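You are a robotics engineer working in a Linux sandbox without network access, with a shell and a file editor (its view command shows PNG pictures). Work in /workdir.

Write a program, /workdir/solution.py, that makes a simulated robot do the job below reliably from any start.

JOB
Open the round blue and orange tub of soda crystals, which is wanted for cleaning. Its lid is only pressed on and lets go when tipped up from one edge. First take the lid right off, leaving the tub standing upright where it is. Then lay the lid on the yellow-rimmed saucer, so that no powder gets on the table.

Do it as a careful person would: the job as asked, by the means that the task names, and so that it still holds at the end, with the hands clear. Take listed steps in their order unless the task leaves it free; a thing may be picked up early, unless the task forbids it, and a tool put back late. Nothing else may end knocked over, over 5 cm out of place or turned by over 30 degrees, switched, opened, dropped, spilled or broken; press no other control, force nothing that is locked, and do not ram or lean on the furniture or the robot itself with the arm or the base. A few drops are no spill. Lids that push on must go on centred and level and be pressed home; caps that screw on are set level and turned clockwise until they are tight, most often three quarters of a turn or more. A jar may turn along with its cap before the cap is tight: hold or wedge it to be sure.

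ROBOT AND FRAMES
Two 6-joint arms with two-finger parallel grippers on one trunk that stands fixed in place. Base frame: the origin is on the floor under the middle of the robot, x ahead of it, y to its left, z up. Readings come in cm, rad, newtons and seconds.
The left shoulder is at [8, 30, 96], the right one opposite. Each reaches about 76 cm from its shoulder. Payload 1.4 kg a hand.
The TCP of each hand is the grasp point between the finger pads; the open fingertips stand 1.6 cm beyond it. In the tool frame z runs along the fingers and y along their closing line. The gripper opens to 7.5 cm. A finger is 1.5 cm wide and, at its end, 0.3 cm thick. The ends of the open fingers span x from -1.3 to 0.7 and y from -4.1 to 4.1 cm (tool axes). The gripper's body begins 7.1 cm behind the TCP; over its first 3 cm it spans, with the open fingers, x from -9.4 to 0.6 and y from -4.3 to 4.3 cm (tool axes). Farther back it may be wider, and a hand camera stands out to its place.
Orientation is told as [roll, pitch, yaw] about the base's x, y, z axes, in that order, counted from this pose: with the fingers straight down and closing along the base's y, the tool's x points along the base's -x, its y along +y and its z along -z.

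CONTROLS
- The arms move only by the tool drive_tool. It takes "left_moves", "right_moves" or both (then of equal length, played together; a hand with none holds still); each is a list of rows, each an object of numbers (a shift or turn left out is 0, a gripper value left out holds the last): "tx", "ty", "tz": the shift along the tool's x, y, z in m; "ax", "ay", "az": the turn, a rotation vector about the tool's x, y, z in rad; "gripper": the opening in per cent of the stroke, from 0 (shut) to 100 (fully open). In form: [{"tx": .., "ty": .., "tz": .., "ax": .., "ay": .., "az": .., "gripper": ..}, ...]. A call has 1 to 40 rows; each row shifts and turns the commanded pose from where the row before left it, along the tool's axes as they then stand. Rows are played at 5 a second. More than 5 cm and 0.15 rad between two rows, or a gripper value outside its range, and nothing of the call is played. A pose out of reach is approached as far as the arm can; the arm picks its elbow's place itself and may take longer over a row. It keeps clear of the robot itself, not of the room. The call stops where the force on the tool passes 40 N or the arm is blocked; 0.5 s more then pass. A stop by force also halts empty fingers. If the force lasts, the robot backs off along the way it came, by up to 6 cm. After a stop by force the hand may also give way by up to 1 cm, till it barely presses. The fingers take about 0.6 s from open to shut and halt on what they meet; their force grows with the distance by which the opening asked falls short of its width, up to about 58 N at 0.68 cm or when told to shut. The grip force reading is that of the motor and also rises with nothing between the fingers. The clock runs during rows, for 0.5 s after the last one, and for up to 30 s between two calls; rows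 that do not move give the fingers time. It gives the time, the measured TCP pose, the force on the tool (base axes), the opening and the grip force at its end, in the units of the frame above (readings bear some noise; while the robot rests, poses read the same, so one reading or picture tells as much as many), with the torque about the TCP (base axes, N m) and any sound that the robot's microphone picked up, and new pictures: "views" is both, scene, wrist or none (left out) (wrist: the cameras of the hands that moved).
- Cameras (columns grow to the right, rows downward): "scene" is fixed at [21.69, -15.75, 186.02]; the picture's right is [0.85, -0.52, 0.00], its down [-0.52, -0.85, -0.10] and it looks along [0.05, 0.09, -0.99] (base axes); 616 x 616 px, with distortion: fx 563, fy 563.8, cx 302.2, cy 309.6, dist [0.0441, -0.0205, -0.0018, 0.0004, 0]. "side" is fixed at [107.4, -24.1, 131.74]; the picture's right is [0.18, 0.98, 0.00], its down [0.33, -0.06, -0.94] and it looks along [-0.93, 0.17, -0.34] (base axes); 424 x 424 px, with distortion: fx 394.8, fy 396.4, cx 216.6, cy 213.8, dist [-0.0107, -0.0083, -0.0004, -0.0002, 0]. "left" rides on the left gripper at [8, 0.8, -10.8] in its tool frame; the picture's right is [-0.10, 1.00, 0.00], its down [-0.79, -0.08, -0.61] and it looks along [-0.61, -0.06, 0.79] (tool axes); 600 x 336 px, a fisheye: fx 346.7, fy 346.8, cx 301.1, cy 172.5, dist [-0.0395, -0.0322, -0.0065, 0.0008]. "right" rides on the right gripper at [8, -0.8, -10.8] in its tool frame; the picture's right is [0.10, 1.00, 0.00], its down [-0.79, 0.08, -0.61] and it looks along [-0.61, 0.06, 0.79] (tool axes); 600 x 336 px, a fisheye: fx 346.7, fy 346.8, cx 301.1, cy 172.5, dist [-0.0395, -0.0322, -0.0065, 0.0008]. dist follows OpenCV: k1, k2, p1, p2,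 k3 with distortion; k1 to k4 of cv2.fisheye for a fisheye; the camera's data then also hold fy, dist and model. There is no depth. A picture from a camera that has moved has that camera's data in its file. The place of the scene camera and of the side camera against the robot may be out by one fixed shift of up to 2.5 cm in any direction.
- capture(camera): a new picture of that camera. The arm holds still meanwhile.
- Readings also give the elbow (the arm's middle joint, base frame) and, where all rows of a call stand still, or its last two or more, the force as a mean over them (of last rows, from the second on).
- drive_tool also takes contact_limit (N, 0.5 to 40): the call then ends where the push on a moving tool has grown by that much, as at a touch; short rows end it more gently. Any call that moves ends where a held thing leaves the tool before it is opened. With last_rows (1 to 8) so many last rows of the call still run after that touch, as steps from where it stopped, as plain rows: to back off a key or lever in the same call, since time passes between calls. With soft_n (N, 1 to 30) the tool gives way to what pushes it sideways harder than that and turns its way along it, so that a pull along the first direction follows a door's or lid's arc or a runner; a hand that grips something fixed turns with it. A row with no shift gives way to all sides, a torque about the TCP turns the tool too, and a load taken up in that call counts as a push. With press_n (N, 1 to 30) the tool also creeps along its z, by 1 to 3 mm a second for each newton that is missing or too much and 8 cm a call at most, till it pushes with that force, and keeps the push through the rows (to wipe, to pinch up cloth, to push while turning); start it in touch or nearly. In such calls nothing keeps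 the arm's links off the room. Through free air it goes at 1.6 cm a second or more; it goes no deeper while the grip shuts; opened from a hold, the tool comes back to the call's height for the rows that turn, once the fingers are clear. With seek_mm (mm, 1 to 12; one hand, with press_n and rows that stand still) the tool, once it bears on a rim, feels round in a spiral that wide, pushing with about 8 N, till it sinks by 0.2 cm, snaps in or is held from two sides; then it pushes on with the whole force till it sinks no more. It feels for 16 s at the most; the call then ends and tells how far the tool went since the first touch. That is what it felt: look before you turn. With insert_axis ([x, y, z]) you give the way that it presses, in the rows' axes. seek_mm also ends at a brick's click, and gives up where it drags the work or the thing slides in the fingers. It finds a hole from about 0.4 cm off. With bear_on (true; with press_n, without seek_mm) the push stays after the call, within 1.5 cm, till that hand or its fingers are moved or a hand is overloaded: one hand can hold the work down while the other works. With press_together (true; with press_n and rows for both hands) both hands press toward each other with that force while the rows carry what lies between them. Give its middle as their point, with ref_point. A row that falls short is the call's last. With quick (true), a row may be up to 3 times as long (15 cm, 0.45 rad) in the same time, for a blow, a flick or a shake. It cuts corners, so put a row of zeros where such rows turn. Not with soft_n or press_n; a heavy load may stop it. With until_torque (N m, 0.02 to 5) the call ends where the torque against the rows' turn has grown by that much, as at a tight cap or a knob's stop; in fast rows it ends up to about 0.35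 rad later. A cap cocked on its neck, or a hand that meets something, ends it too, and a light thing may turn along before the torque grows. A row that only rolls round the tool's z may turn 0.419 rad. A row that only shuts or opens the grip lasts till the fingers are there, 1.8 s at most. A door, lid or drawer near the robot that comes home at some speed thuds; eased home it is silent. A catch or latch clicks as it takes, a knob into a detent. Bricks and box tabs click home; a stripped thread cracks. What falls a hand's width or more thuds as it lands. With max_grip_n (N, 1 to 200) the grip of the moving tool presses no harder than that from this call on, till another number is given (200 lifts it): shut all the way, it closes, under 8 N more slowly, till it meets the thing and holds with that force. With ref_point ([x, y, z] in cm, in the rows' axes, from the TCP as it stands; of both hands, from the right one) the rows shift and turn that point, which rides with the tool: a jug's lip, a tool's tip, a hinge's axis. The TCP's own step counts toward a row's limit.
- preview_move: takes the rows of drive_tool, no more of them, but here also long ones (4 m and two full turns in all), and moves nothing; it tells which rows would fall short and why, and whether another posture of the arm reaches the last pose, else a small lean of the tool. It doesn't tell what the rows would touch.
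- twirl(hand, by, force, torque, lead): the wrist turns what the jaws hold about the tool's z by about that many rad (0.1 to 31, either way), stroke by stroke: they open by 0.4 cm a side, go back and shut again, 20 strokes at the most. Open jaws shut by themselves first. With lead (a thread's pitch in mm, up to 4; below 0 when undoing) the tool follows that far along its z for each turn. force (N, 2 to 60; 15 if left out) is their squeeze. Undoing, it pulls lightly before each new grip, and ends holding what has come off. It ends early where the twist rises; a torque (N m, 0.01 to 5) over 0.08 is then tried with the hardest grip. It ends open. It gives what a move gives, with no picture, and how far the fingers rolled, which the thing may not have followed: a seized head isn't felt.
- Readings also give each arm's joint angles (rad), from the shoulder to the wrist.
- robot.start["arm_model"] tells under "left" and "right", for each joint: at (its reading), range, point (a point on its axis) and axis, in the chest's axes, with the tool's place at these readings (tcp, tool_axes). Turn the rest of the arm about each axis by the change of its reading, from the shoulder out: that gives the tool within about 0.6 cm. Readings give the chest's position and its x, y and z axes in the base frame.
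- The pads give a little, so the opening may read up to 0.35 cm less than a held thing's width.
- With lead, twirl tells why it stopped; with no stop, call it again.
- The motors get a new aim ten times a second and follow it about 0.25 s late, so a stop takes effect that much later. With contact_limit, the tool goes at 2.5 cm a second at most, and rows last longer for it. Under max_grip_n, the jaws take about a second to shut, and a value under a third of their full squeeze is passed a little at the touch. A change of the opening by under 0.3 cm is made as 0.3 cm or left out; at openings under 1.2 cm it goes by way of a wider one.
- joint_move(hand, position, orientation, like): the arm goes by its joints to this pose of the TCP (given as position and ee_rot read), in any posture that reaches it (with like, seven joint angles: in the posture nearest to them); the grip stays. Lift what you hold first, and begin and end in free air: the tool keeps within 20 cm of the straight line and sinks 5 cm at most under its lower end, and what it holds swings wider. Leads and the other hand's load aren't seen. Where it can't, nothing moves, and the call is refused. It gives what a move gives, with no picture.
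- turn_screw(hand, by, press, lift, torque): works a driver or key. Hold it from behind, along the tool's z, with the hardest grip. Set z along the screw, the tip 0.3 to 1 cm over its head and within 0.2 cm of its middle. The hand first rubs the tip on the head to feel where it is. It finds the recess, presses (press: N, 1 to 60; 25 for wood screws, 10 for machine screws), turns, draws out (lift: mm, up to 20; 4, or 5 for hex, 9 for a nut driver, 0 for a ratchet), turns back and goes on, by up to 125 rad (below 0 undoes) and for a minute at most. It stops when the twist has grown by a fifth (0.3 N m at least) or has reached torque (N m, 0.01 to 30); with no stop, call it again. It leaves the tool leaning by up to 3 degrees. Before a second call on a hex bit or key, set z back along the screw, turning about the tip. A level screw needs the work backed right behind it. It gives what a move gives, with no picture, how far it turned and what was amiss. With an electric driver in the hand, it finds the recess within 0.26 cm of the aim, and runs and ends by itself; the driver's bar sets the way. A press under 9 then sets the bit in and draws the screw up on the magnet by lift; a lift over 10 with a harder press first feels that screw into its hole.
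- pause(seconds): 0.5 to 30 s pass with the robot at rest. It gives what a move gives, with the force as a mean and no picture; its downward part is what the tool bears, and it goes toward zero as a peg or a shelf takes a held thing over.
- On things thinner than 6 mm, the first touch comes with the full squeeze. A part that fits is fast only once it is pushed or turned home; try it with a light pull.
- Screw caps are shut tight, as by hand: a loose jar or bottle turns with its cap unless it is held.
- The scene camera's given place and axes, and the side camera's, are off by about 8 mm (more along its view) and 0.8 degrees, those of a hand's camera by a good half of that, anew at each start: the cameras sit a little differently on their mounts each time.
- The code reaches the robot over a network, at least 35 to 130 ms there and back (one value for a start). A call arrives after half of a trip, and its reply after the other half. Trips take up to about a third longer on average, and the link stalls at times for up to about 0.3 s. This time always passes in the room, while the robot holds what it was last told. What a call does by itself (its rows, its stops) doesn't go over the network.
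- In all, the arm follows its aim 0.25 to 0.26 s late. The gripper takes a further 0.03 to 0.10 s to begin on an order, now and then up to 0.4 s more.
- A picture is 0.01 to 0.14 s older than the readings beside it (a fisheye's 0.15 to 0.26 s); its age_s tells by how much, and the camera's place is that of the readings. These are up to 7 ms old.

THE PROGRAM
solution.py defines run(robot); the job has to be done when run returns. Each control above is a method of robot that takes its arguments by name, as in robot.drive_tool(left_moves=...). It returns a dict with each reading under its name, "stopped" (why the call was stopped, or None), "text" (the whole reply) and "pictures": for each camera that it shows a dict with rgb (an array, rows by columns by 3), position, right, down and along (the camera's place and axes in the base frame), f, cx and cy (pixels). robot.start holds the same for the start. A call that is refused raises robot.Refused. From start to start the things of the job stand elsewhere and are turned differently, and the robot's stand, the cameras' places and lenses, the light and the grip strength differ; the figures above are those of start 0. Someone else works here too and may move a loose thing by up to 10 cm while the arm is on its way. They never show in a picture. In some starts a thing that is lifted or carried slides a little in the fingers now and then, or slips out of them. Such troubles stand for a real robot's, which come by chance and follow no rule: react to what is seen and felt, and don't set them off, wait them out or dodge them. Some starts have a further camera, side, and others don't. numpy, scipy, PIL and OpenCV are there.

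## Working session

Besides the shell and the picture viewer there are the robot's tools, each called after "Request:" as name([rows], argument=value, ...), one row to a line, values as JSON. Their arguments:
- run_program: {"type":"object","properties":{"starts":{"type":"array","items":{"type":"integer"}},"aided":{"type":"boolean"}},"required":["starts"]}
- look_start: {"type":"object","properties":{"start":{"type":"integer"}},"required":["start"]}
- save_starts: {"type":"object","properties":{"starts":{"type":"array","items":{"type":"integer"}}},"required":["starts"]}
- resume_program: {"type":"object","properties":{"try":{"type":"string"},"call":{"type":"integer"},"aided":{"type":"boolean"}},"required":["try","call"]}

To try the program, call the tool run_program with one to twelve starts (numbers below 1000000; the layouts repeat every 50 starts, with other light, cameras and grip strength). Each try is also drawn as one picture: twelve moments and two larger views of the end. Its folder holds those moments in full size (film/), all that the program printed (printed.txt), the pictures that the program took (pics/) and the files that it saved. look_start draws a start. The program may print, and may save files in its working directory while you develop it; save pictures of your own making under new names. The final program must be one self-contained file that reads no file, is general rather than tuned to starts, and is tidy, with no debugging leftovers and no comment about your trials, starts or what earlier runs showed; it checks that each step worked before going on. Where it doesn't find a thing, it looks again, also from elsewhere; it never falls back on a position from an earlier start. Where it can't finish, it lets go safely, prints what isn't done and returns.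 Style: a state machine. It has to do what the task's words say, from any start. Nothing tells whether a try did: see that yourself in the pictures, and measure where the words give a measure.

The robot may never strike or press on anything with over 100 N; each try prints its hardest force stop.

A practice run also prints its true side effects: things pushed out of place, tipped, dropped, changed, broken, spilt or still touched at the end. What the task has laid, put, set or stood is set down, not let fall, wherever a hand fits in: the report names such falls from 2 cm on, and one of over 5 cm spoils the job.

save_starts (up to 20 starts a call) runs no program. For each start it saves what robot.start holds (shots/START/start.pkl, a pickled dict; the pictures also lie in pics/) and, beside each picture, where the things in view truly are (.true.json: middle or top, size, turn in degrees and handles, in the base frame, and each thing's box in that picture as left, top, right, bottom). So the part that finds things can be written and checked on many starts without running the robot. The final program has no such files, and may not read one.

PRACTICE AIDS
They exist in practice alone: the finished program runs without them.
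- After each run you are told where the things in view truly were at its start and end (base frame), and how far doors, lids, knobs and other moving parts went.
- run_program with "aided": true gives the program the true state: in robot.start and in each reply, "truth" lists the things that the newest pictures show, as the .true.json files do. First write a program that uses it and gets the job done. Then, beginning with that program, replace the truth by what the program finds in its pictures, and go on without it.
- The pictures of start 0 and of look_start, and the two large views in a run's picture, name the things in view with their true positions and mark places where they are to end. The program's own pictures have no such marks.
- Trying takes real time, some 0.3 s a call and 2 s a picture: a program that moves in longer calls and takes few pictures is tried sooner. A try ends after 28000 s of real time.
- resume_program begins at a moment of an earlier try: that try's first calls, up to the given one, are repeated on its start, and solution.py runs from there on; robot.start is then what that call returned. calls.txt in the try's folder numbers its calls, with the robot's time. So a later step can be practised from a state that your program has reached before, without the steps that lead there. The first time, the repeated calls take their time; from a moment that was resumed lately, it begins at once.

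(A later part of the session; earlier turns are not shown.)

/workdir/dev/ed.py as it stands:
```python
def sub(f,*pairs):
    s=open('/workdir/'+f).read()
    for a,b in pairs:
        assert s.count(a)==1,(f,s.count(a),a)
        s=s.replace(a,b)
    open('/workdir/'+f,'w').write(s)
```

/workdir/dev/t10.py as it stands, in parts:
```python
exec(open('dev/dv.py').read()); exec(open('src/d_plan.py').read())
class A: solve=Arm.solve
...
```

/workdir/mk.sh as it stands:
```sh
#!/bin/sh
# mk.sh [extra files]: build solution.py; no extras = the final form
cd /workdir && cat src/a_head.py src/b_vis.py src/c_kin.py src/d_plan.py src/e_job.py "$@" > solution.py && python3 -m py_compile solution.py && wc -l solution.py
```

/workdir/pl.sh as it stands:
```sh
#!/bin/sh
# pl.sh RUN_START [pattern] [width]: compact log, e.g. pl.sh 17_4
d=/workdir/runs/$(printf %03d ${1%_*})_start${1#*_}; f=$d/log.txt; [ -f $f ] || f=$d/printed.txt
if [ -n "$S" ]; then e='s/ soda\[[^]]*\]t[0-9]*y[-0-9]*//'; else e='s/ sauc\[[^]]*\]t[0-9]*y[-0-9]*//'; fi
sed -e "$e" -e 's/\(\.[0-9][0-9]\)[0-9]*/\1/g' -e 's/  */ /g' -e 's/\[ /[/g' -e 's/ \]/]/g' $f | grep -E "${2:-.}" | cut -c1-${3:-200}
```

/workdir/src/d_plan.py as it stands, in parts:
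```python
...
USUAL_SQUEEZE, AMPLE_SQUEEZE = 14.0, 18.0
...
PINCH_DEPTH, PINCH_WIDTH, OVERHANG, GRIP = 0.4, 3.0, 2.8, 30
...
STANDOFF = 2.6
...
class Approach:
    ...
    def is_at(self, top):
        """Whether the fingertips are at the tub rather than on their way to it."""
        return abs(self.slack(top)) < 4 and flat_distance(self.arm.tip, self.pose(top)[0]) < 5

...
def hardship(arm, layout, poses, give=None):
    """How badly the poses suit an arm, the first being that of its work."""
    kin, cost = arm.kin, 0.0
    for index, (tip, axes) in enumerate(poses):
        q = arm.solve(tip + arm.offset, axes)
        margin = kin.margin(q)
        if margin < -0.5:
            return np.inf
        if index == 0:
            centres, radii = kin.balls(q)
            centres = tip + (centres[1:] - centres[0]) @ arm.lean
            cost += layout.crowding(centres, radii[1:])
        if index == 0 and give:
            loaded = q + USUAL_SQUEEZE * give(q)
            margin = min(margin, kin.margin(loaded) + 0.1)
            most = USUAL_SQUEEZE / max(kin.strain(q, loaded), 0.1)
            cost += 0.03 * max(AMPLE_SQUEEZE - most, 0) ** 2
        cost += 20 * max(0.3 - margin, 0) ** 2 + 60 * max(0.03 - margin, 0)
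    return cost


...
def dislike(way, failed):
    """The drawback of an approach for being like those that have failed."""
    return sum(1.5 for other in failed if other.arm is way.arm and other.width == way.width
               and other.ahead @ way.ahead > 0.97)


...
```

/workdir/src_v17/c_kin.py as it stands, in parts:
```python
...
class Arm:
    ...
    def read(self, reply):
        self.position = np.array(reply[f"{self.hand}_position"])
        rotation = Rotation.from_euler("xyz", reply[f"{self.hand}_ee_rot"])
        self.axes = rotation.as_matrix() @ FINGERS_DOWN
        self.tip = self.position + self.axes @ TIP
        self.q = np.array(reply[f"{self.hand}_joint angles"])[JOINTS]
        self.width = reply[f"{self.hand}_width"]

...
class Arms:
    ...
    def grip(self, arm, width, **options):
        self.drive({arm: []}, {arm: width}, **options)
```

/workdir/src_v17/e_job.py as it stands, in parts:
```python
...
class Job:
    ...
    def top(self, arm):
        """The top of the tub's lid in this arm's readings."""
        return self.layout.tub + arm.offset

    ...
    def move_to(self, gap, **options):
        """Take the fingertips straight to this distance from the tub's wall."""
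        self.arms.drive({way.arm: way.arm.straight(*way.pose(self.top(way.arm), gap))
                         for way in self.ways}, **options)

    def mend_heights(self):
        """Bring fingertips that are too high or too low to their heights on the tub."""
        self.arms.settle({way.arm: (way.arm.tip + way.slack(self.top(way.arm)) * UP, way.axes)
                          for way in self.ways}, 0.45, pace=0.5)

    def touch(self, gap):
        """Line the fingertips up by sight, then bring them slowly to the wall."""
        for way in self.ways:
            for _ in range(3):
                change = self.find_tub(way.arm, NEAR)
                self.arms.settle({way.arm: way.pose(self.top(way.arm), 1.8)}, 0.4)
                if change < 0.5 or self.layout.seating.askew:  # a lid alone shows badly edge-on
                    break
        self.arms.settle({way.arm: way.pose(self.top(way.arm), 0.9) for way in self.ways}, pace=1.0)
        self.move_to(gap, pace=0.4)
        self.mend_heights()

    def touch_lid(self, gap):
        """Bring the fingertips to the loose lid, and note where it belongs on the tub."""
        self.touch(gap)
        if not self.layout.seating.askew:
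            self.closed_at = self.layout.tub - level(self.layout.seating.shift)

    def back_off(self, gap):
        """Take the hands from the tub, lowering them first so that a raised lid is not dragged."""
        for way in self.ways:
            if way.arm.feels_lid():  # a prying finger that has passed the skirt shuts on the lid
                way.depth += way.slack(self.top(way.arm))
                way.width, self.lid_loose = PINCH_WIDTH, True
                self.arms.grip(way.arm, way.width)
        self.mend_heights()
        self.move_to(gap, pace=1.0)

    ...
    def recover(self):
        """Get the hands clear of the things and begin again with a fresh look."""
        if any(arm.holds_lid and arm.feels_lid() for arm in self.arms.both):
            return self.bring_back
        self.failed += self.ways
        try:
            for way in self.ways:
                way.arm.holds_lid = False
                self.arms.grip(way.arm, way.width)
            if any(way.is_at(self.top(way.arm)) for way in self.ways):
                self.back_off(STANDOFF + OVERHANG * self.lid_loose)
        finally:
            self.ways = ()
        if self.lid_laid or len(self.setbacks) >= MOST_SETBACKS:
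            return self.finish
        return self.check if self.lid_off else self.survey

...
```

```bash
cd /workdir && python3 - <<'E'
exec(open('/workdir/dev/ed.py').read())
sub('src/e_job.py',
('''        self.failed += self.ways
        try:
            for way in self.ways:
                way.arm.holds_lid = False
                self.arms.grip(way.arm, way.width)
            if any(way.is_at(self.top(way.arm)) for way in self.ways):
                self.back_off(STANDOFF + OVERHANG * self.lid_loose)
        finally:
            self.ways = ()
''','''        for pace in (1.0, 3.5, 3.5):  # a retreat that is itself stopped is taken up again
            with suppress(Setback, self.robot.Refused):
                self.let_go(pace)
                break
        self.failed += self.ways
        self.ways = ()
'''),
('''    def back_off(self, gap):
''','''    def back_off(self, gap, pace=1.0):
'''),
('''        self.mend_heights()
        self.move_to(gap, pace=1.0)
''','''        self.mend_heights()
        self.move_to(gap, pace=pace)

    def let_go(self, pace):
        """Open the hands and, if they are at the tub, take them from it."""
        for way in self.ways:
            way.arm.holds_lid = False
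            self.arms.grip(way.arm, way.width)
        if any(way.is_at(self.top(way.arm)) for way in self.ways):
            self.back_off(STANDOFF + OVERHANG * self.lid_loose, pace)
'''))
E
ls shots | sort -n | tr '\n' ' '; (OMP_NUM_THREADS=1 timeout 500 python3 dev/t10.py > /tmp/p_old.txt; cat /tmp/p_old.txt)
```

```text
0 1 2 3 4 5 6 7 8 9 10 11 12 13 14 15 16 17 18 19 20 21 22 23 24 25 26 27 28 29 30 31 32 33 34 35 4000 4002 4009 4020 4021 4023 4025 4031 4037 4048 4052 4059 4071 4075 4098 4102 4109 4121 4125 4148  0 [43. -1.] l p-100 h -70 d  2 s 1.0 m0.32 Q24 c0.1 lo4.3 ram 37 | r p  80 h  80 d 36 s 0.0 m0.52 Q22 c0.0 lo5.5 ram 22 | l h -68 d  2 s-1.0 m0.38 lay-60 c2.9 2s
 1 [ 48. -18.] l p-115 h -85 d -2 s 1.0 m0.42 Q18 c0.0 lo4.0 ram 24 | r p  65 h  65 d 36 s 0.0 m0.45 Q22 c0.0 lo5.5 ram  8 | r h  45 d  2 s 1.0 m0.29 lay90 c0.2 1s
 2 [ 68. -23.] l p -85 h -65 d -4 s 1.0 m0.14 Q11 c2.7 lo3.6 ram124 | r p  95 h  57 d 32 s 0.0 m0.16 Q17 c0.8 lo4.6 ram132 | r h -30 d  2 s 1.0 m0.43 lay20 c0.2 1s
 3 [ 69. -21.] l p -85 h -65 d -4 s 1.0 m0.16 Q12 c2.2 lo3.6 ram122 | r p  95 h  57 d 28 s 0.0 m0.23 Q17 c1.4 lo3.8 ram130 | l h -68 d  2 s 1.0 m0.33 lay-40 c0.2 1s
 4 [ 36. -20.] l p-125 h -95 d -2 s 1.0 m0.34 Q21 c0.3 lo4.0 ram 24 | r p  55 h  55 d 36 s 0.0 m0.48 Q23 c0.0 lo5.5 ram 18 | l h -90 d  2 s-1.0 m0.41 lay-70 c0.2 1s
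 5 [ 46. -22.] l p-110 h -80 d -6 s 1.0 m0.32 Q19 c0.0 lo2.8 ram 17 | r p  70 h  70 d 36 s 0.0 m0.40 Q22 c0.0 lo5.5 ram  8 | l h -90 d  2 s 1.0 m0.42 lay20 c0.3 1s
 6 [68. 13.] r p  95 h  75 d -7 s-1.0 m0.40 Q15 c0.7 lo2.2 ram120 | l p -85 h -55 d 36 s 0.0 m0.32 Q18 c0.0 lo5.5 ram130 | r h   7 d  2 s-1.0 m0.47 lay20 c0.2 1s
 7 [ 51. -11.] l p-110 h -80 d -2 s 1.0 m0.37 Q19 c0.3 lo4.0 ram 33 | r p  70 h  70 d 36 s 0.0 m0.48 Q22 c0.0 lo5.5 ram 18 | r h  52 d  2 s-1.0 m0.34 lay10 c0.3 1s
 8 [ 52. -18.] l p -95 h -65 d -6 s 1.0 m0.32 Q20 c0.0 lo3.0 ram138 | r p  85 h  75 d 36 s 0.0 m0.40 Q22 c0.0 lo5.5 ram143 | r h  30 d  2 s 1.0 m0.33 lay90 c0.2 1s
 9 [ 53. -12.] l p-110 h -80 d -2 s 1.0 m0.37 Q18 c0.0 lo4.0 ram 35 | r p  70 h  70 d 36 s 0.0 m0.47 Q22 c0.0 lo5.5 ram 18 | l h -75 d  2 s-1.0 m0.40 lay-70 c0.8 1s
10 [ 61. -14.] l p -90 h -70 d -4 s 1.0 m0.53 Q19 c0.2 lo3.6 ram 30 | r p  90 h  70 d 36 s 0.0 m0.40 Q21 c0.0 lo5.5 ram  9 | l h -75 d  2 s-1.0 m0.39 lay-70 c0.3 1s
11 [65. -3.] l p-100 h -70 d -2 s 1.0 m0.35 Q16 c0.2 lo4.0 ram125 | r p  80 h  60 d 36 s 0.0 m0.40 Q21 c0.0 lo5.5 ram131 | l h -68 d  2 s-1.0 m0.34 lay-30 c0.2 1s
12 [ 50. -17.] l p-115 h -85 d -2 s 1.0 m0.39 Q18 c0.0 lo4.0 ram 30 | r p  65 h  65 d 36 s 0.0 m0.46 Q22 c0.0 lo5.5 ram 18 | r h  38 d  2 s 1.0 m0.34 lay60 c0.3 1s
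13 [ 52. -13.] l p-105 h -75 d -2 s 1.0 m0.43 Q19 c0.3 lo4.0 ram 26 | r p  75 h  75 d 36 s 0.0 m0.43 Q22 c0.0 lo5.5 ram  9 | l h -75 d  2 s-1.0 m0.41 lay-60 c0.3 1s
14 [60. -5.] l p-100 h -70 d -2 s 1.0 m0.40 Q18 c0.0 lo4.0 ram 32 | r p  80 h  70 d 36 s 0.0 m0.52 Q23 c0.0 lo5.5 ram 12 | r h  -7 d  2 s 1.0 m0.45 lay40 c0.3 1s
15 [ 52. -14.] l p -90 h -70 d -4 s 1.0 m0.33 Q23 c0.0 lo3.6 ram 25 | r p  90 h  80 d 36 s 0.0 m0.40 Q22 c0.0 lo5.5 ram 13 | r h  52 d  2 s-1.0 m0.36 lay30 c0.3 1s
16 [ 51. -14.] l p-100 h -80 d -4 s 1.0 m0.35 Q22 c0.0 lo3.6 ram 32 | r p  80 h  80 d 36 s 0.0 m0.41 Q22 c0.0 lo5.5 ram 15 | l h -75 d  2 s-1.0 m0.44 lay-50 c0.2 1s
17 [61. -7.] l p-100 h -70 d -2 s 1.0 m0.42 Q17 c0.0 lo4.0 ram 32 | r p  80 h  70 d 36 s 0.0 m0.45 Q23 c0.0 lo5.5 ram 11 | r h -15 d  2 s 1.0 m0.39 lay70 c0.5 1s
18 [54. -5.] l p -95 h -65 d -6 s-1.0 m0.29 Q24 c0.4 lo2.1 ram136 | r p  85 h  85 d 36 s 0.0 m0.43 Q22 c0.0 lo5.5 ram138 | l h -68 d  2 s-1.0 m0.40 lay-40 c0.2 1s
19 [60. -8.] l p -95 h -65 d -6 s 1.0 m0.35 Q18 c0.0 lo2.8 ram131 | r p  85 h  75 d 36 s 0.0 m0.34 Q22 c0.0 lo5.5 ram134 | l h -68 d  2 s-1.0 m0.44 lay-10 c0.2 1s
20 [ 55. -17.] l p -95 h -75 d -7 s 1.0 m0.35 Q20 c0.1 lo2.5 ram 20 | r p  85 h  75 d 36 s 0.0 m0.41 Q22 c0.0 lo5.5 ram 10 | l h -75 d  2 s-1.0 m0.46 lay-30 c0.2 1s
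21 [ 72. -11.] l p -95 h -65 d -2 s 1.0 m0.24 Q13 c0.7 lo4.0 ram 31 | r p  85 h  47 d 32 s 0.0 m0.19 Q15 c0.5 lo4.6 ram 17 | r h -23 d  2 s 1.0 m0.41 lay50 c0.2 1s
22 [ 46. -11.] l p-110 h -80 d -2 s 1.0 m0.29 Q22 c0.1 lo4.0 ram 28 | r p  70 h  70 d 36 s 0.0 m0.49 Q22 c0.0 lo5.5 ram 21 | l h -75 d  2 s-1.0 m0.43 lay-50 c0.2 1s
23 [56. -9.] l p-105 h -75 d -2 s 1.0 m0.40 Q18 c0.0 lo4.0 ram132 | r p  75 h  75 d 36 s 0.0 m0.46 Q22 c0.0 lo5.5 ram138 | r h  -7 d  2 s 1.0 m0.40 lay40 c0.4 1s
24 [ 38. -17.] l p-120 h -90 d -2 s 1.0 m0.29 Q22 c0.1 lo4.0 ram 29 | r p  60 h  60 d 36 s 0.0 m0.49 Q22 c0.0 lo5.5 ram 21 | l h -82 d  2 s-1.0 m0.47 lay-50 c0.2 1s
25 [60. -7.] l p -80 h -50 d -6 s 1.0 m0.28 Q21 c0.2 lo3.0 ram 29 | r p 100 h  70 d 36 s 0.0 m0.51 Q19 c0.0 lo5.5 ram  9 | l h -75 d  2 s 1.0 m0.36 lay-20 c0.2 1s
26 [ 63. -20.] l p -85 h -65 d -4 s 1.0 m0.65 Q18 c0.1 lo3.6 ram 17 | r p  95 h  65 d 36 s 0.0 m0.30 Q20 c0.0 lo5.5 ram  7 | r h -23 d  2 s-1.0 m0.38 lay10 c0.2 1s
27 [ 54. -11.] l p-105 h -75 d -6 s 1.0 m0.28 Q19 c0.1 lo2.7 ram133 | r p  75 h  75 d 36 s 0.0 m0.44 Q22 c0.0 lo5.5 ram140 | l h -75 d  2 s-1.0 m0.38 lay-40 c0.2 1s
28 [ 44. -16.] l p-110 h -80 d -2 s 1.0 m0.32 Q21 c0.3 lo4.0 ram 36 | r p  70 h  70 d 36 s 0.0 m0.44 Q22 c0.0 lo5.5 ram 24 | l h -82 d  2 s-1.0 m0.39 lay-70 c1.0 1s
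29 [ 58. -20.] l p -90 h -70 d -7 s 1.0 m0.48 Q19 c0.1 lo2.6 ram 19 | r p  90 h  70 d 36 s 0.0 m0.41 Q22 c0.0 lo5.5 ram  8 | l h -82 d  2 s 1.0 m0.43 lay-30 c0.2 1s
30 [ 38. -20.] l p-110 h -80 d -2 s 1.0 m0.29 Q23 c0.1 lo4.0 ram 25 | r p  70 h  70 d 36 s 0.0 m0.40 Q22 c0.0 lo5.5 ram 14 | l h -90 d  2 s-1.0 m0.38 lay-60 c0.4 1s
31 [ 66. -12.] l p -90 h -70 d -4 s 1.0 m0.48 Q17 c0.2 lo3.6 ram 28 | r p  90 h  60 d 36 s 0.0 m0.27 Q18 c0.0 lo5.5 ram  7 | r h -15 d  2 s-1.0 m0.43 lay60 c0.2 1s
32 [ 54. -13.] l p-105 h -75 d -6 s 1.0 m0.30 Q18 c0.1 lo2.7 ram 26 | r p  75 h  75 d 36 s 0.0 m0.43 Q22 c0.0 lo5.5 ram 13 | l h -75 d  2 s-1.0 m0.41 lay-20 c0.2 1s
33 [ 40. -12.] l p-120 h -90 d -2 s 1.0 m0.25 Q23 c0.5 lo4.0 ram 31 | r p  60 h  60 d 36 s 0.0 m0.58 Q22 c0.0 lo5.5 ram 18 | l h -82 d  2 s-1.0 m0.36 lay-70 c2.0 1s
34 [50.  5.] r p 105 h  75 d -2 s-1.0 m0.28 Q22 c1.0 lo4.0 ram 14 | l p -75 h -75 d 36 s 0.0 m0.50 Q22 c0.0 lo5.5 ram 39 | l h -52 d  2 s-1.0 m0.41 lay-40 c0.3 1s
35 [ 39. -16.] l p-120 h -90 d -2 s 1.0 m0.30 Q22 c0.0 lo4.0 ram 31 | r p  60 h  60 d 36 s 0.0 m0.50 Q22 c0.0 lo5.5 ram 19 | l h -82 d  2 s-1.0 m0.45 lay-60 c1.6 1s
```

```bash
cd /workdir && python3 - <<'E'
exec(open('/workdir/dev/ed.py').read())
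sub('src/d_plan.py',
('''60 * max(0.03 - margin, 0)''','''50 * max(0.08 - margin, 0)'''),
('''    return sum(1.5 for other in failed if other.arm is way.arm and other.width == way.width
               and other.ahead @ way.ahead > 0.97)
''','''    return sum(other.arm is way.arm and other.width == way.width and other.ahead @ way.ahead > 0.97
               for other in failed)
'''))
E
OMP_NUM_THREADS=1 timeout 500 python3 dev/t10.py > /tmp/p_new.txt; diff <(sed 's/ [0-9]*s$//' /tmp/p_old.txt) <(sed 's/ [0-9]*s$//' /tmp/p_new.txt); awk 'length>100' src/*.py; ./mk.sh dev/dbg.py
```

```text
1c1
<  0 [43. -1.] l p-100 h -70 d  2 s 1.0 m0.32 Q24 c0.1 lo4.3 ram 37 | r p  80 h  80 d 36 s 0.0 m0.52 Q22 c0.0 lo5.5 ram 22 | l h -68 d  2 s-1.0 m0.38 lay-60 c2.9
---
>  0 [43. -1.] l p-100 h -70 d  2 s 1.0 m0.32 Q24 c0.1 lo4.3 ram 37 | r p  80 h  80 d 36 s 0.0 m0.52 Q22 c0.0 lo5.5 ram 22 | r h  60 d  2 s 1.0 m0.36 lay40 c3.5
1646 solution.py
```

```bash
cd /workdir && python3 - <<'E'
exec(open('/workdir/dev/ed.py').read())
sub('src/d_plan.py',
('''50 * max(0.08 - margin, 0)''','''60 * max(0.03 - margin, 0)'''),
('''            cost += 0.03 * max(AMPLE_SQUEEZE - most, 0) ** 2
''','''            cost += 0.03 * max(AMPLE_SQUEEZE - most, 0) ** 2 + 40 * max(0.1 - margin, 0)
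'''))
E
OMP_NUM_THREADS=1 timeout 500 python3 dev/t10.py > /tmp/p_new.txt; diff <(sed 's/ [0-9]*s$//' /tmp/p_old.txt) <(sed 's/ [0-9]*s$//' /tmp/p_new.txt); awk 'length>100' src/*.py; ./mk.sh dev/dbg.py
```

```text
1646 solution.py
```

Request:
run_program(starts=[2202,3002,3003,3021,4502,4503,4521,4546,4552,4553,4504,4500], aided=true)

```text
start 2202: the program ran to its end; ended at 300 s after 209 calls; force stops 0; side effects: none; picture: runs/068_start2202/film.png
truly, at the start (base frame, cm): soda crystals tub middle [67.5, -23.2, 94.0], turned -27.0 degrees; lid middle [67.5, -23.2, 99.2], turned -27.0 degrees; saucer middle [58.6, -0.1, 89.5], turned 140.0 degrees; round stool seat middle [14.0, -61.0, 64.3], turned to -0.0 degrees (shut -1350.0, open 4050.0)
truly, at the end (base frame, cm): soda crystals tub middle [68.0, -22.7, 94.0], turned -26.0 degrees; lid middle [57.5, 0.1, 90.7], turned -35.0 degrees; saucer middle [58.7, -0.4, 89.5], turned 140.0 degrees
truly, parts that move: round stool seat turns from -1350 (shut) to 4050 (open) degrees: -0 at the start, -0 to -0 on the way, -0 at the end
! pry: stopped in row 1 (left hand): the arm was blocked (hand on s
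! free: the lid does not come off
! clamp: stopped in row 1 (left hand): the arm was blocked (hand on s
! line_up: the saucer does not show under the lid
! E Q11+ lid off 1.3 z90.7 t5 n209

start 3002: the program ran to its end; ended at 144 s after 101 calls; force stops 0; side effects: none; picture: runs/068_start3002/film.png
truly, at the start (base frame, cm): soda crystals tub middle [67.5, -23.2, 94.0], turned -27.0 degrees; lid middle [67.5, -23.2, 99.2], turned -27.0 degrees; saucer middle [58.6, -0.1, 89.5], turned 140.0 degrees; round stool seat middle [14.0, -61.0, 64.3], turned to -0.0 degrees (shut -1350.0, open 4050.0)
truly, at the end (base frame, cm): soda crystals tub middle [67.1, -22.4, 94.0], turned -28.0 degrees; lid middle [56.5, 0.0, 90.7], turned -14.0 degrees; saucer middle [57.8, 0.1, 89.5], turned 143.0 degrees
truly, parts that move: round stool seat turns from -1350 (shut) to 4050 (open) degrees: -0 at the start, -0 to -0 on the way, -0 at the end
! pry: stopped in row 1 (left hand): the arm was blocked (hand on s
! E lid off 1.3 z90.7 t7 n101

start 3003: the program ran to its end; ended at 171 s after 126 calls; force stops 0; side effects: none; picture: runs/068_start3003/film.png
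truly, at the start (base frame, cm): soda crystals tub middle [68.9, -20.8, 94.0], turned -126.0 degrees; lid middle [68.9, -20.8, 99.2], turned -126.0 degrees; saucer middle [64.4, -1.7, 89.5], turned -156.0 degrees; round stool seat middle [14.0, -61.0, 64.3], turned to -0.0 degrees (shut -1350.0, open 4050.0)
truly, at the end (base frame, cm): soda crystals tub middle [69.4, -20.1, 94.0], turned -130.0 degrees; lid middle [63.2, -1.0, 90.7], turned -112.0 degrees; saucer middle [64.3, -1.6, 89.5], turned -155.0 degrees
truly, parts that move: round stool seat turns from -1350 (shut) to 4050 (open) degrees: -0 at the start, -0 to -0 on the way, -0 at the end
! E Q9- Q12+ lid off 1.3 z90.7 t7 n126

start 3021: the program ran to its end; ended at 144 s after 104 calls; force stops 0; side effects: none; picture: runs/068_start3021/film.png
truly, at the start (base frame, cm): soda crystals tub middle [72.1, -10.9, 94.0], turned -17.0 degrees; lid middle [72.1, -10.9, 99.2], turned -17.0 degrees; saucer middle [54.4, -0.5, 89.5], turned -26.0 degrees; ramekin middle [80.0, -40.4, 90.9], turned -90.0 degrees; round stool seat middle [24.0, -61.0, 64.3], turned to -0.0 degrees (shut -1350.0, open 4050.0)
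truly, at the end (base frame, cm): soda crystals tub middle [71.5, -10.4, 94.0], turned -20.0 degrees; lid middle [53.5, -0.9, 90.8], turned 56.0 degrees; saucer middle [54.6, -0.4, 89.5], turned -24.0 degrees
truly, parts that move: round stool seat turns from -1350 (shut) to 4050 (open) degrees: -0 at the start, -0 to -0 on the way, -0 at the end
! E Q11+ lid off 1.2 z90.8 t7 n104

start 4502: the program ran to its end; ended at 180 s after 128 calls; force stops 0; side effects: none; picture: runs/068_start4502/film.png
truly, at the start (base frame, cm): soda crystals tub middle [67.5, -23.2, 94.0], turned -27.0 degrees; lid middle [67.5, -23.2, 99.2], turned -27.0 degrees; saucer middle [58.6, -0.1, 89.5], turned 140.0 degrees; round stool seat middle [14.0, -61.0, 64.3], turned to -0.0 degrees (shut -1350.0, open 4050.0)
truly, at the end (base frame, cm): soda crystals tub middle [67.6, -22.3, 94.0], turned -24.0 degrees; lid middle [58.1, -0.6, 90.7], turned 25.0 degrees; saucer middle [59.3, 0.2, 89.5], turned 140.0 degrees
truly, parts that move: round stool seat turns from -1350 (shut) to 4050 (open) degrees: -0 at the start, -0 to -0 on the way, -0 at the end
! pry: stopped in row 2 (left hand): the arm was blocked (hand on s
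! pry: stopped in row 1 (left hand): the held thing left the tool; 
! E lid off 1.4 z90.7 t7 n128

start 4503: the program ran to its end; ended at 158 s after 126 calls; force stops 0; side effects: none; picture: runs/068_start4503/film.png
truly, at the start (base frame, cm): soda crystals tub middle [68.9, -20.8, 94.0], turned -126.0 degrees; lid middle [68.9, -20.8, 99.2], turned -126.0 degrees; saucer middle [64.4, -1.7, 89.5], turned -156.0 degrees; round stool seat middle [14.0, -61.0, 64.3], turned to -0.0 degrees (shut -1350.0, open 4050.0)
truly, at the end (base frame, cm): soda crystals tub middle [69.1, -20.0, 94.0], turned -124.0 degrees; lid middle [66.0, -2.2, 90.8], turned -94.0 degrees; saucer middle [64.5, -1.7, 89.5], turned -156.0 degrees
truly, parts that move: round stool seat turns from -1350 (shut) to 4050 (open) degrees: -0 at the start, -0 to -0 on the way, -0 at the end
! E Q8- Q10+ lid off 1.6 z90.8 t9 n126

start 4521: the program ran to its end; ended at 146 s after 101 calls; force stops 0; side effects: none; picture: runs/068_start4521/film.png
truly, at the start (base frame, cm): soda crystals tub middle [72.1, -10.9, 94.0], turned -17.0 degrees; lid middle [72.1, -10.9, 99.2], turned -17.0 degrees; saucer middle [54.4, -0.5, 89.5], turned -26.0 degrees; ramekin middle [80.0, -40.4, 90.9], turned -90.0 degrees; round stool seat middle [24.0, -61.0, 64.3], turned to -0.0 degrees (shut -1350.0, open 4050.0)
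truly, at the end (base frame, cm): soda crystals tub middle [71.4, -10.5, 94.0], turned -20.0 degrees; lid middle [53.5, -1.0, 90.8], turned 54.0 degrees; saucer middle [54.5, -0.5, 89.5], turned -25.0 degrees
truly, parts that move: round stool seat turns from -1350 (shut) to 4050 (open) degrees: -0 at the start, -0 to -0 on the way, -0 at the end
! E Q10+ lid off 1.1 z90.8 t6 n101

start 4546: the program ran to its end; ended at 238 s after 159 calls; force stops 0; side effects: none; picture: runs/068_start4546/film.png
truly, at the start (base frame, cm): soda crystals tub middle [63.2, -12.0, 94.0], turned 133.0 degrees; lid middle [63.2, -12.0, 99.2], turned 133.0 degrees; saucer middle [40.6, 16.3, 89.5], turned -59.0 degrees; monitor power button middle [40.8, -81.6, 103.6], slid to -0.0 (shut 0.0, open 0.2); round stool seat middle [9.0, -56.0, 64.3], turned to -0.0 degrees (shut -1350.0, open 4050.0)
truly, at the end (base frame, cm): soda crystals tub middle [62.6, -11.7, 94.0], turned 122.0 degrees; lid middle [40.4, 15.1, 90.7], turned -152.0 degrees; saucer middle [40.6, 16.4, 89.5], turned -58.0 degrees; monitor power button middle [40.8, -81.6, 103.6], slid to -0.0 (shut 0.0, open 0.2); ramekin middle [65.0, -32.8, 90.9], turned -90.0 degrees
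truly, parts that move: monitor power button slides from 0 (shut) to 2 (open) mm: -0 at the start, -0 to -0 on the way, -0 at the end; round stool seat turns from -1350 (shut) to 4050 (open) degrees: -0 at the start, -0 to -0 on the way, -0 at the end
! pry: stopped in row 1 (left hand): the arm was blocked (hand on s
! free: the lid does not come off
! E Q14+ lid off 1.3 z90.7 t7 n159

start 4552: the program ran to its end; ended at 141 s after 101 calls; force stops 0; side effects: none; picture: runs/068_start4552/film.png
truly, at the start (base frame, cm): soda crystals tub middle [67.5, -23.2, 94.0], turned -27.0 degrees; lid middle [67.5, -23.2, 99.2], turned -27.0 degrees; saucer middle [58.6, -0.1, 89.5], turned 140.0 degrees; round stool seat middle [14.0, -61.0, 64.3], turned to -0.0 degrees (shut -1350.0, open 4050.0)
truly, at the end (base frame, cm): soda crystals tub middle [67.1, -22.8, 94.0], turned -26.0 degrees; lid middle [55.8, 0.3, 90.7], turned 48.0 degrees; saucer middle [57.0, 0.5, 89.5], turned 139.0 degrees
truly, parts that move: round stool seat turns from -1350 (shut) to 4050 (open) degrees: -0 at the start, -0 to -0 on the way, -0 at the end
! pry: stopped in row 1 (left hand): the arm was blocked (hand on s
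! E lid off 1.2 z90.7 t7 n101

start 4553: the program ran to its end; ended at 148 s after 108 calls; force stops 0; side effects: none; picture: runs/068_start4553/film.png
truly, at the start (base frame, cm): soda crystals tub middle [68.9, -20.8, 94.0], turned -126.0 degrees; lid middle [68.9, -20.8, 99.2], turned -126.0 degrees; saucer middle [64.4, -1.7, 89.5], turned -156.0 degrees; round stool seat middle [14.0, -61.0, 64.3], turned to -0.0 degrees (shut -1350.0, open 4050.0)
truly, at the end (base frame, cm): soda crystals tub middle [68.4, -20.1, 94.0], turned -122.0 degrees; lid middle [63.1, -1.0, 90.8], turned -114.0 degrees; saucer middle [64.3, -1.6, 89.5], turned -155.0 degrees
truly, parts that move: round stool seat turns from -1350 (shut) to 4050 (open) degrees: -0 at the start, -0 to -0 on the way, -0 at the end
! E Q10+ lid off 1.3 z90.8 t7 n108

start 4504: the program ran to its end; ended at 112 s after 86 calls; force stops 0; side effects: none; picture: runs/068_start4504/film.png
truly, at the start (base frame, cm): soda crystals tub middle [36.4, -20.1, 94.0], turned 156.0 degrees; lid middle [36.4, -20.1, 99.2], turned 156.0 degrees; saucer middle [44.0, -3.9, 89.5], turned -93.0 degrees; ramekin middle [53.8, -42.0, 90.9], turned -90.0 degrees; monitor power button middle [40.8, -81.6, 103.6], slid to -0.0 (shut 0.0, open 0.2); round stool seat middle [9.0, -56.0, 64.3], turned to -0.0 degrees (shut -1350.0, open 4050.0)
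truly, at the end (base frame, cm): soda crystals tub middle [36.7, -20.6, 94.0], turned 153.0 degrees; lid middle [44.0, -5.2, 90.7], turned 159.0 degrees; saucer middle [43.8, -4.0, 89.5], turned -99.0 degrees; ramekin middle [53.8, -42.0, 90.9], turned -90.0 degrees
truly, parts that move: monitor power button slides from 0 (shut) to 2 (open) mm: -0 at the start, -0 to -0 on the way, -0 at the end; round stool seat turns from -1350 (shut) to 4050 (open) degrees: -0 at the start, -0 to -0 on the way, -0 at the end
! Q12+ lid off 1.2 z90.7 t5 n86

start 4500: the program ran to its end; ended at 113 s after 76 calls; force stops 0; side effects: none; picture: runs/068_start4500/film.png
truly, at the start (base frame, cm): soda crystals tub middle [42.8, -0.7, 94.0], turned -33.0 degrees; lid middle [42.8, -0.7, 99.2], turned -33.0 degrees; saucer middle [39.6, 17.7, 89.5], turned 117.0 degrees; monitor power button middle [40.8, -76.6, 103.6], slid to -0.0 (shut 0.0, open 0.2); round stool seat middle [9.0, -51.0, 64.3], turned to -0.0 degrees (shut -1350.0, open 4050.0); ramekin middle [65.0, -31.8, 90.9], turned -90.0 degrees
truly, at the end (base frame, cm): soda crystals tub middle [43.3, -0.4, 94.0], turned -34.0 degrees; lid middle [38.9, 17.2, 90.7], turned -61.0 degrees; saucer middle [39.9, 18.0, 89.5], turned 115.0 degrees; ramekin middle [65.0, -31.8, 90.9], turned -90.0 degrees
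truly, parts that move: monitor power button slides from 0 (shut) to 2 (open) mm: -0 at the start, -0 to -0 on the way, -0 at the end; round stool seat turns from -1350 (shut) to 4050 (open) degrees: -0 at the start, -0 to -0 on the way, -0 at the end
! Q12+ lid off 1.3 z90.7 t6 n76
```

```bash
cd /workdir && ./pl.sh 68_4502 . 220 | grep -v "^ fit" | awk '/^pry/{c++} c>=1' | sed -n '1,12p;48,90p'
```

```text
pry
 #22 STOP stopped in row 2 (left hand): the arm was blocked (hand on something outside); the commanded pose is now the measured one []
 #22 t32 | l [66.54 -18.37 100.31] e[-0.01 -0.02 -0.05] w0.83 F[-4 4 0] m0.18 soda[67.8,-23.2,94.0]t0y-28 lid[67.8,-23.2,99.2]t0y-28
! pry: stopped in row 2 (left hand): the arm was blocked (hand on s
recover
 #23 t33 | l [66.56 -18.34 100.38] e[0.01 0.01 0.02] w0.43 F[-5 4 0] m0.18 soda[67.9,-23.2,94.0]t0y-28 lid[67.9,-23.2,99.2]t0y-28
 #24 t34 | r [65.79 -26.14 94.45] e[-0. -0.06 0.04] w7.50 F[1 -1 0] m0.12 soda[67.9,-23.2,94.0]t0y-28 lid[67.9,-23.2,99.2]t0y-28
 #25 t36 | r [65.68 -26.37 96.46] e[-0.08 -0.02 -0.51] w7.50 F[4 -1 1] m0.11 soda[67.8,-23.2,94.0]t0y-28 lid[67.8,-23.2,99.2]t0y-28
 #26 t38 | l [65.92 -16.05 99.76] e[-0.22 -0.53 -1.02] w0.43 F[6 -4 -2] m0.44 | r [63.97 -28.21 96.19] e[-0.04 0.36 -0.39] w7.50 F[2 0 -1] m0.19 soda[67.8,-23.2,94.0]t0y-28 lid[67.8,-23.2,99.2]t0y-28
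survey
 #27 t44 | l [34.6 29.93 106.89] e[0.8 0.1 -0.15] w0.43 F[2 0 2] m0.20 | r [33.96 -30.2 107.2] e[0.16 -0.38 0.16] w7.50 F[3 -1 3] m0.19 soda[67.8,-23.2,94.0]t0y-28 lid[67.8,-23.2,99.2]t0y-28
 #30 cap scene soda[67.8,-23.2,94.0]t0y-28 lid[67.8,-23.2,99.2]t0y-28
 #51 t75 | l [64.55 -17.24 99.5] e[0.18 0.03 -2.54] w0.41 F[-1 0 -2] m0.54 soda[66.9,-22.0,94.0]t0y-22 lid[66.9,-22.0,99.2]t0y-22
 #52 t76 | l [64.66 -17.07 99.68] e[0.11 -0.17 -2.48] w0.41 F[6 -4 -2] m0.53 soda[66.9,-22.0,94.0]t0y-22 lid[66.9,-22.0,99.2]t0y-22
 #53 t77 | l [64.56 -17.23 99.8] e[0.19 -0.06 -2.65] w0.41 F[4 -2 -3] m0.53 soda[66.9,-22.0,94.0]t0y-22 lid[66.9,-22.0,99.2]t0y-22
 #54 t78 | l [64.8 -14.45 100.54] e[0.06 -0.22 -1.35] w0.41 F[6 -4 -2] m0.64 | r [62.9 -27.32 96.26] e[0.15 0.14 -0.57] w7.50 F[6 -2 0] m0.38 soda[66.9,-22.0,94.0]t0y-22 lid[66.9,-22.0,99.2]t0y-22
sight_tub
 PLAN [69.39 -22.25 98.26] [59.8 1.16 89.06] left in -100 hd -70 dip -2 s0.98 off[-4.32 -0.98 4.34] | right in 50 hd 50 dip 36 s0.00 off[-2.38 0.87 1.71] [np.float64(2.3), np.float64(0.0)]
 #55 t82 | l [63.4 -10.72 113.44] e[0.37 -0.14 -0.55] w7.46 F[6 -3 0] m0.55 | r [55.25 -28.83 108.47] e[0.2 -0.09 -0.5] w7.50 F[6 -1 3] m0.26 soda[66.9,-22.0,94.0]t0y-22 lid[66.9,-22.0,99.2]t0y-22
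 #56 cap left soda[66.9,-22.0,94.0]t0y-22 lid[66.9,-22.0,99.2]t0y-22
 locate [66.03 -22.72 102.2]
 #57 cap right soda[66.9,-22.0,94.0]t0y-22 lid[66.9,-22.0,99.2]t0y-22
 locate [67.64 -21.51 99.46]
 PLAN [69.39 -22.25 98.26] [59.8 1.16 89.06] left in -90 hd -70 dip -4 s0.98 off[-3.36 -0.47 3.93] | right in 52 hd 52 dip 36 s0.00 off[-1.75 0.73 1.2] [np.float64(1.3), np.float64(0.0)]
 #58 t85 | l [63.69 -10.06 114.48] e[-0.3 0.02 0.87] w0.34 F[-6 4 0] m0.53 | r [55.89 -29.06 109.06] e[-0.09 0.25 0.58] w7.50 F[-2 0 0] m0.18 soda[66.9,-22.0,94.0]t0y-22 lid[66.9,-22.0,99.2]t0y-22
 #59 cap left soda[66.9,-22.0,94.0]t0y-22 lid[66.9,-22.0,99.2]t0y-22
 locate [66. -22.61 102.01]
 #60 cap right soda[66.9,-22.0,94.0]t0y-22 lid[66.9,-22.0,99.2]t0y-22
 locate [67.65 -21.86 99.48]
 #61 t90 | l [66.45 -14.42 99.36] e[-0.03 0.21 0.54] w0.34 F[-6 4 2] m0.42 | r [63.72 -27.49 95.62] e[-0.11 0.09 0.47] w7.50 F[-8 1 -1] m0.46 soda[66.9,-22.0,94.0]t0y-22 lid[66.9,-22.0,99.2]t0y-22
clamp
 #62 cap left soda[66.9,-22.0,94.0]t0y-22 lid[66.9,-22.0,99.2]t0y-22
 locate [65.56 -23.24 102.5]
 #63 t91 | l [65.99 -15.9 99.99] e[-0.13 0.2 0.85] w0.34 F[-13 8 3] m0.35 soda[66.9,-22.0,94.0]t0y-22 lid[66.9,-22.0,99.2]t0y-22
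 #64 cap left soda[66.9,-22.0,94.0]t0y-22 lid[66.9,-22.0,99.2]t0y-22
 locate [65.53 -23.2 102.51]
 #65 cap right soda[66.9,-22.0,94.0]t0y-22 lid[66.9,-22.0,99.2]t0y-22
 locate [67.42 -21.65 99.82]
 #66 t92 | r [63.84 -26.49 95.77] e[0.04 -0.23 -0.63] w7.50 F[2 -1 -1] m0.47 soda[66.9,-22.0,94.0]t0y-22 lid[66.9,-22.0,99.2]t0y-22
 #67 t94 | l [66.12 -16.65 100.] e[-0.04 0.22 0.91] w0.34 F[-7 5 2] m0.28 | r [64.29 -25.6 96.26] e[0.02 -0.14 0.77] w7.50 F[-7 1 -3] m0.40 soda[66.9,-22.0,94.0]t0y-22 lid[66.9,-22.0,99.2]t0y-22
 #68 t95 | r [64.28 -25.82 95.84] e[0.02 -0.04 0.76] w7.50 F[7 -2 3] m0.42 soda[66.9,-22.0,94.0]t0y-22 lid[66.9,-22.0,99.2]t0y-22
 #69 t96 | l [66.36 -17.3 100.05] e[0.22 0.47 0.82] w0.34 F[-13 10 2] m0.20 | r [64.66 -25.17 95.81] e[-0.12 -0.34 0.44] w7.50 F[-9 0 -2] m0.36 soda[67.0,-22.1,94.0]t0y-23 lid[67.0,-22.1,99.2]t0y-23
 #70 t97 | l [66.27 -17.48 100.1] e[1.49 1.84 1.01] w0.34 F[-5 7 3] m0.19 | r [64.6 -24.79 95.72] e[0.36 -1.74 0.75] w7.50 F[1 -3 1] m0.35 soda[67.0,-22.1,94.0]t0y-23 lid[67.0,-22.1,99.2]t0y-23
 #71 t98 | l [66.15 -17.61 100.11] e[2.76 3.21 1.19] w0.34 F[-6 10 2] m0.19 | r [64.6 -24.61 95.71] e[0.93 -3.3 1.1] w7.50 F[1 -7 4] m0.35 soda[67.0,-22.1,94.0]t0y-23 lid[67.0,-22.1,99.2]t0y-23
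 #72 t99 | l [66.06 -17.82 100.2] e[4.09 4.44 1.44] w0.32 F[6 5 0] m0.19 | r [64.55 -24.53 95.63] e[1.52 -4.93 1.36] w7.50 F[-12 -6 -1] m0.35 soda[67.0,-22.1,94.0]t0y-23 lid[67.0,-22.1,99.2]t0y-23
 #73 t100 | l [65.96 -17.93 100.17] e[5.44 5.71 1.58] w0.32 F[-5 14 2] m0.19 | r [64.58 -24.34 95.6] e[2.22 -6.41 1.64] w7.50 F[-4 -12 4] m0.35 soda[67.1,-22.1,94.0]t0y-23 lid[67.1,-22.1,99.2]t0y-23
 SQUEEZE 12.0 [(array([-1., -11., -1.]), 0.86), (array([0., 12., -3.]), 0.67)]
pry
 #74 cap left soda[67.1,-22.1,94.0]t0y-23 lid[67.1,-22.1,99.2]t0y-23
 #75 t101 | l [66.1 -17.8 100.88] e[5.57 5.84 2.27] w3.50 F[-1 13 1] m0.18 soda[67.1,-22.2,94.0]t0y-23 lid[67.1,-22.2,99.6]t1y-26
 #76 cap left soda[67.1,-22.2,94.0]t0y-23 lid[67.1,-22.2,99.6]t1y-26
 lid_gap 0.47
 #77 STOP stopped in row 1 (left hand): the held thing left the tool; the commanded pose is now the measured one []
 #77 t103 | l [66.82 -17.01 101.57] e[0.03 0.02 0.02] w0.41 F[-8 8 1] m0.20 soda[67.2,-22.2,94.0]t0y-23 lid[67.2,-22.2,99.3]t0y-26
! pry: stopped in row 1 (left hand): the held thing left the tool; 
```

View /workdir/runs/068_start4502/film.png

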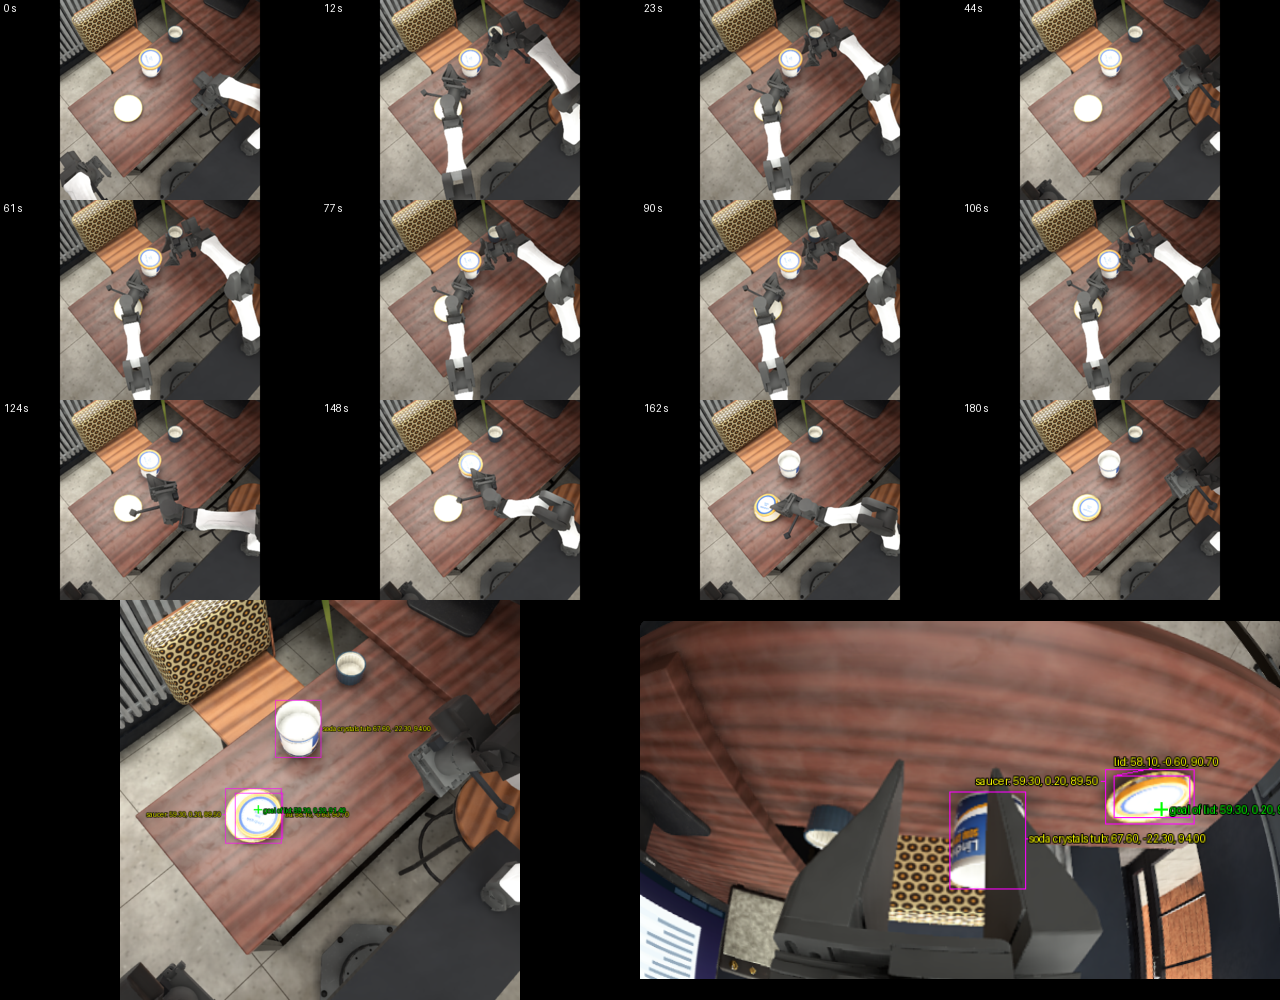

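```bash
cd /workdir && ./mk.sh && cp solution.py final_v18.py && cp -r src src_v18 && python3 -m pyflakes solution.py 2>&1 | head; grep -n -i -E "truth|open\(|pickle|debug|start [0-9]|trial" solution.py
```

```text
1530 solution.py
python3.13: No module named pyflakes
```

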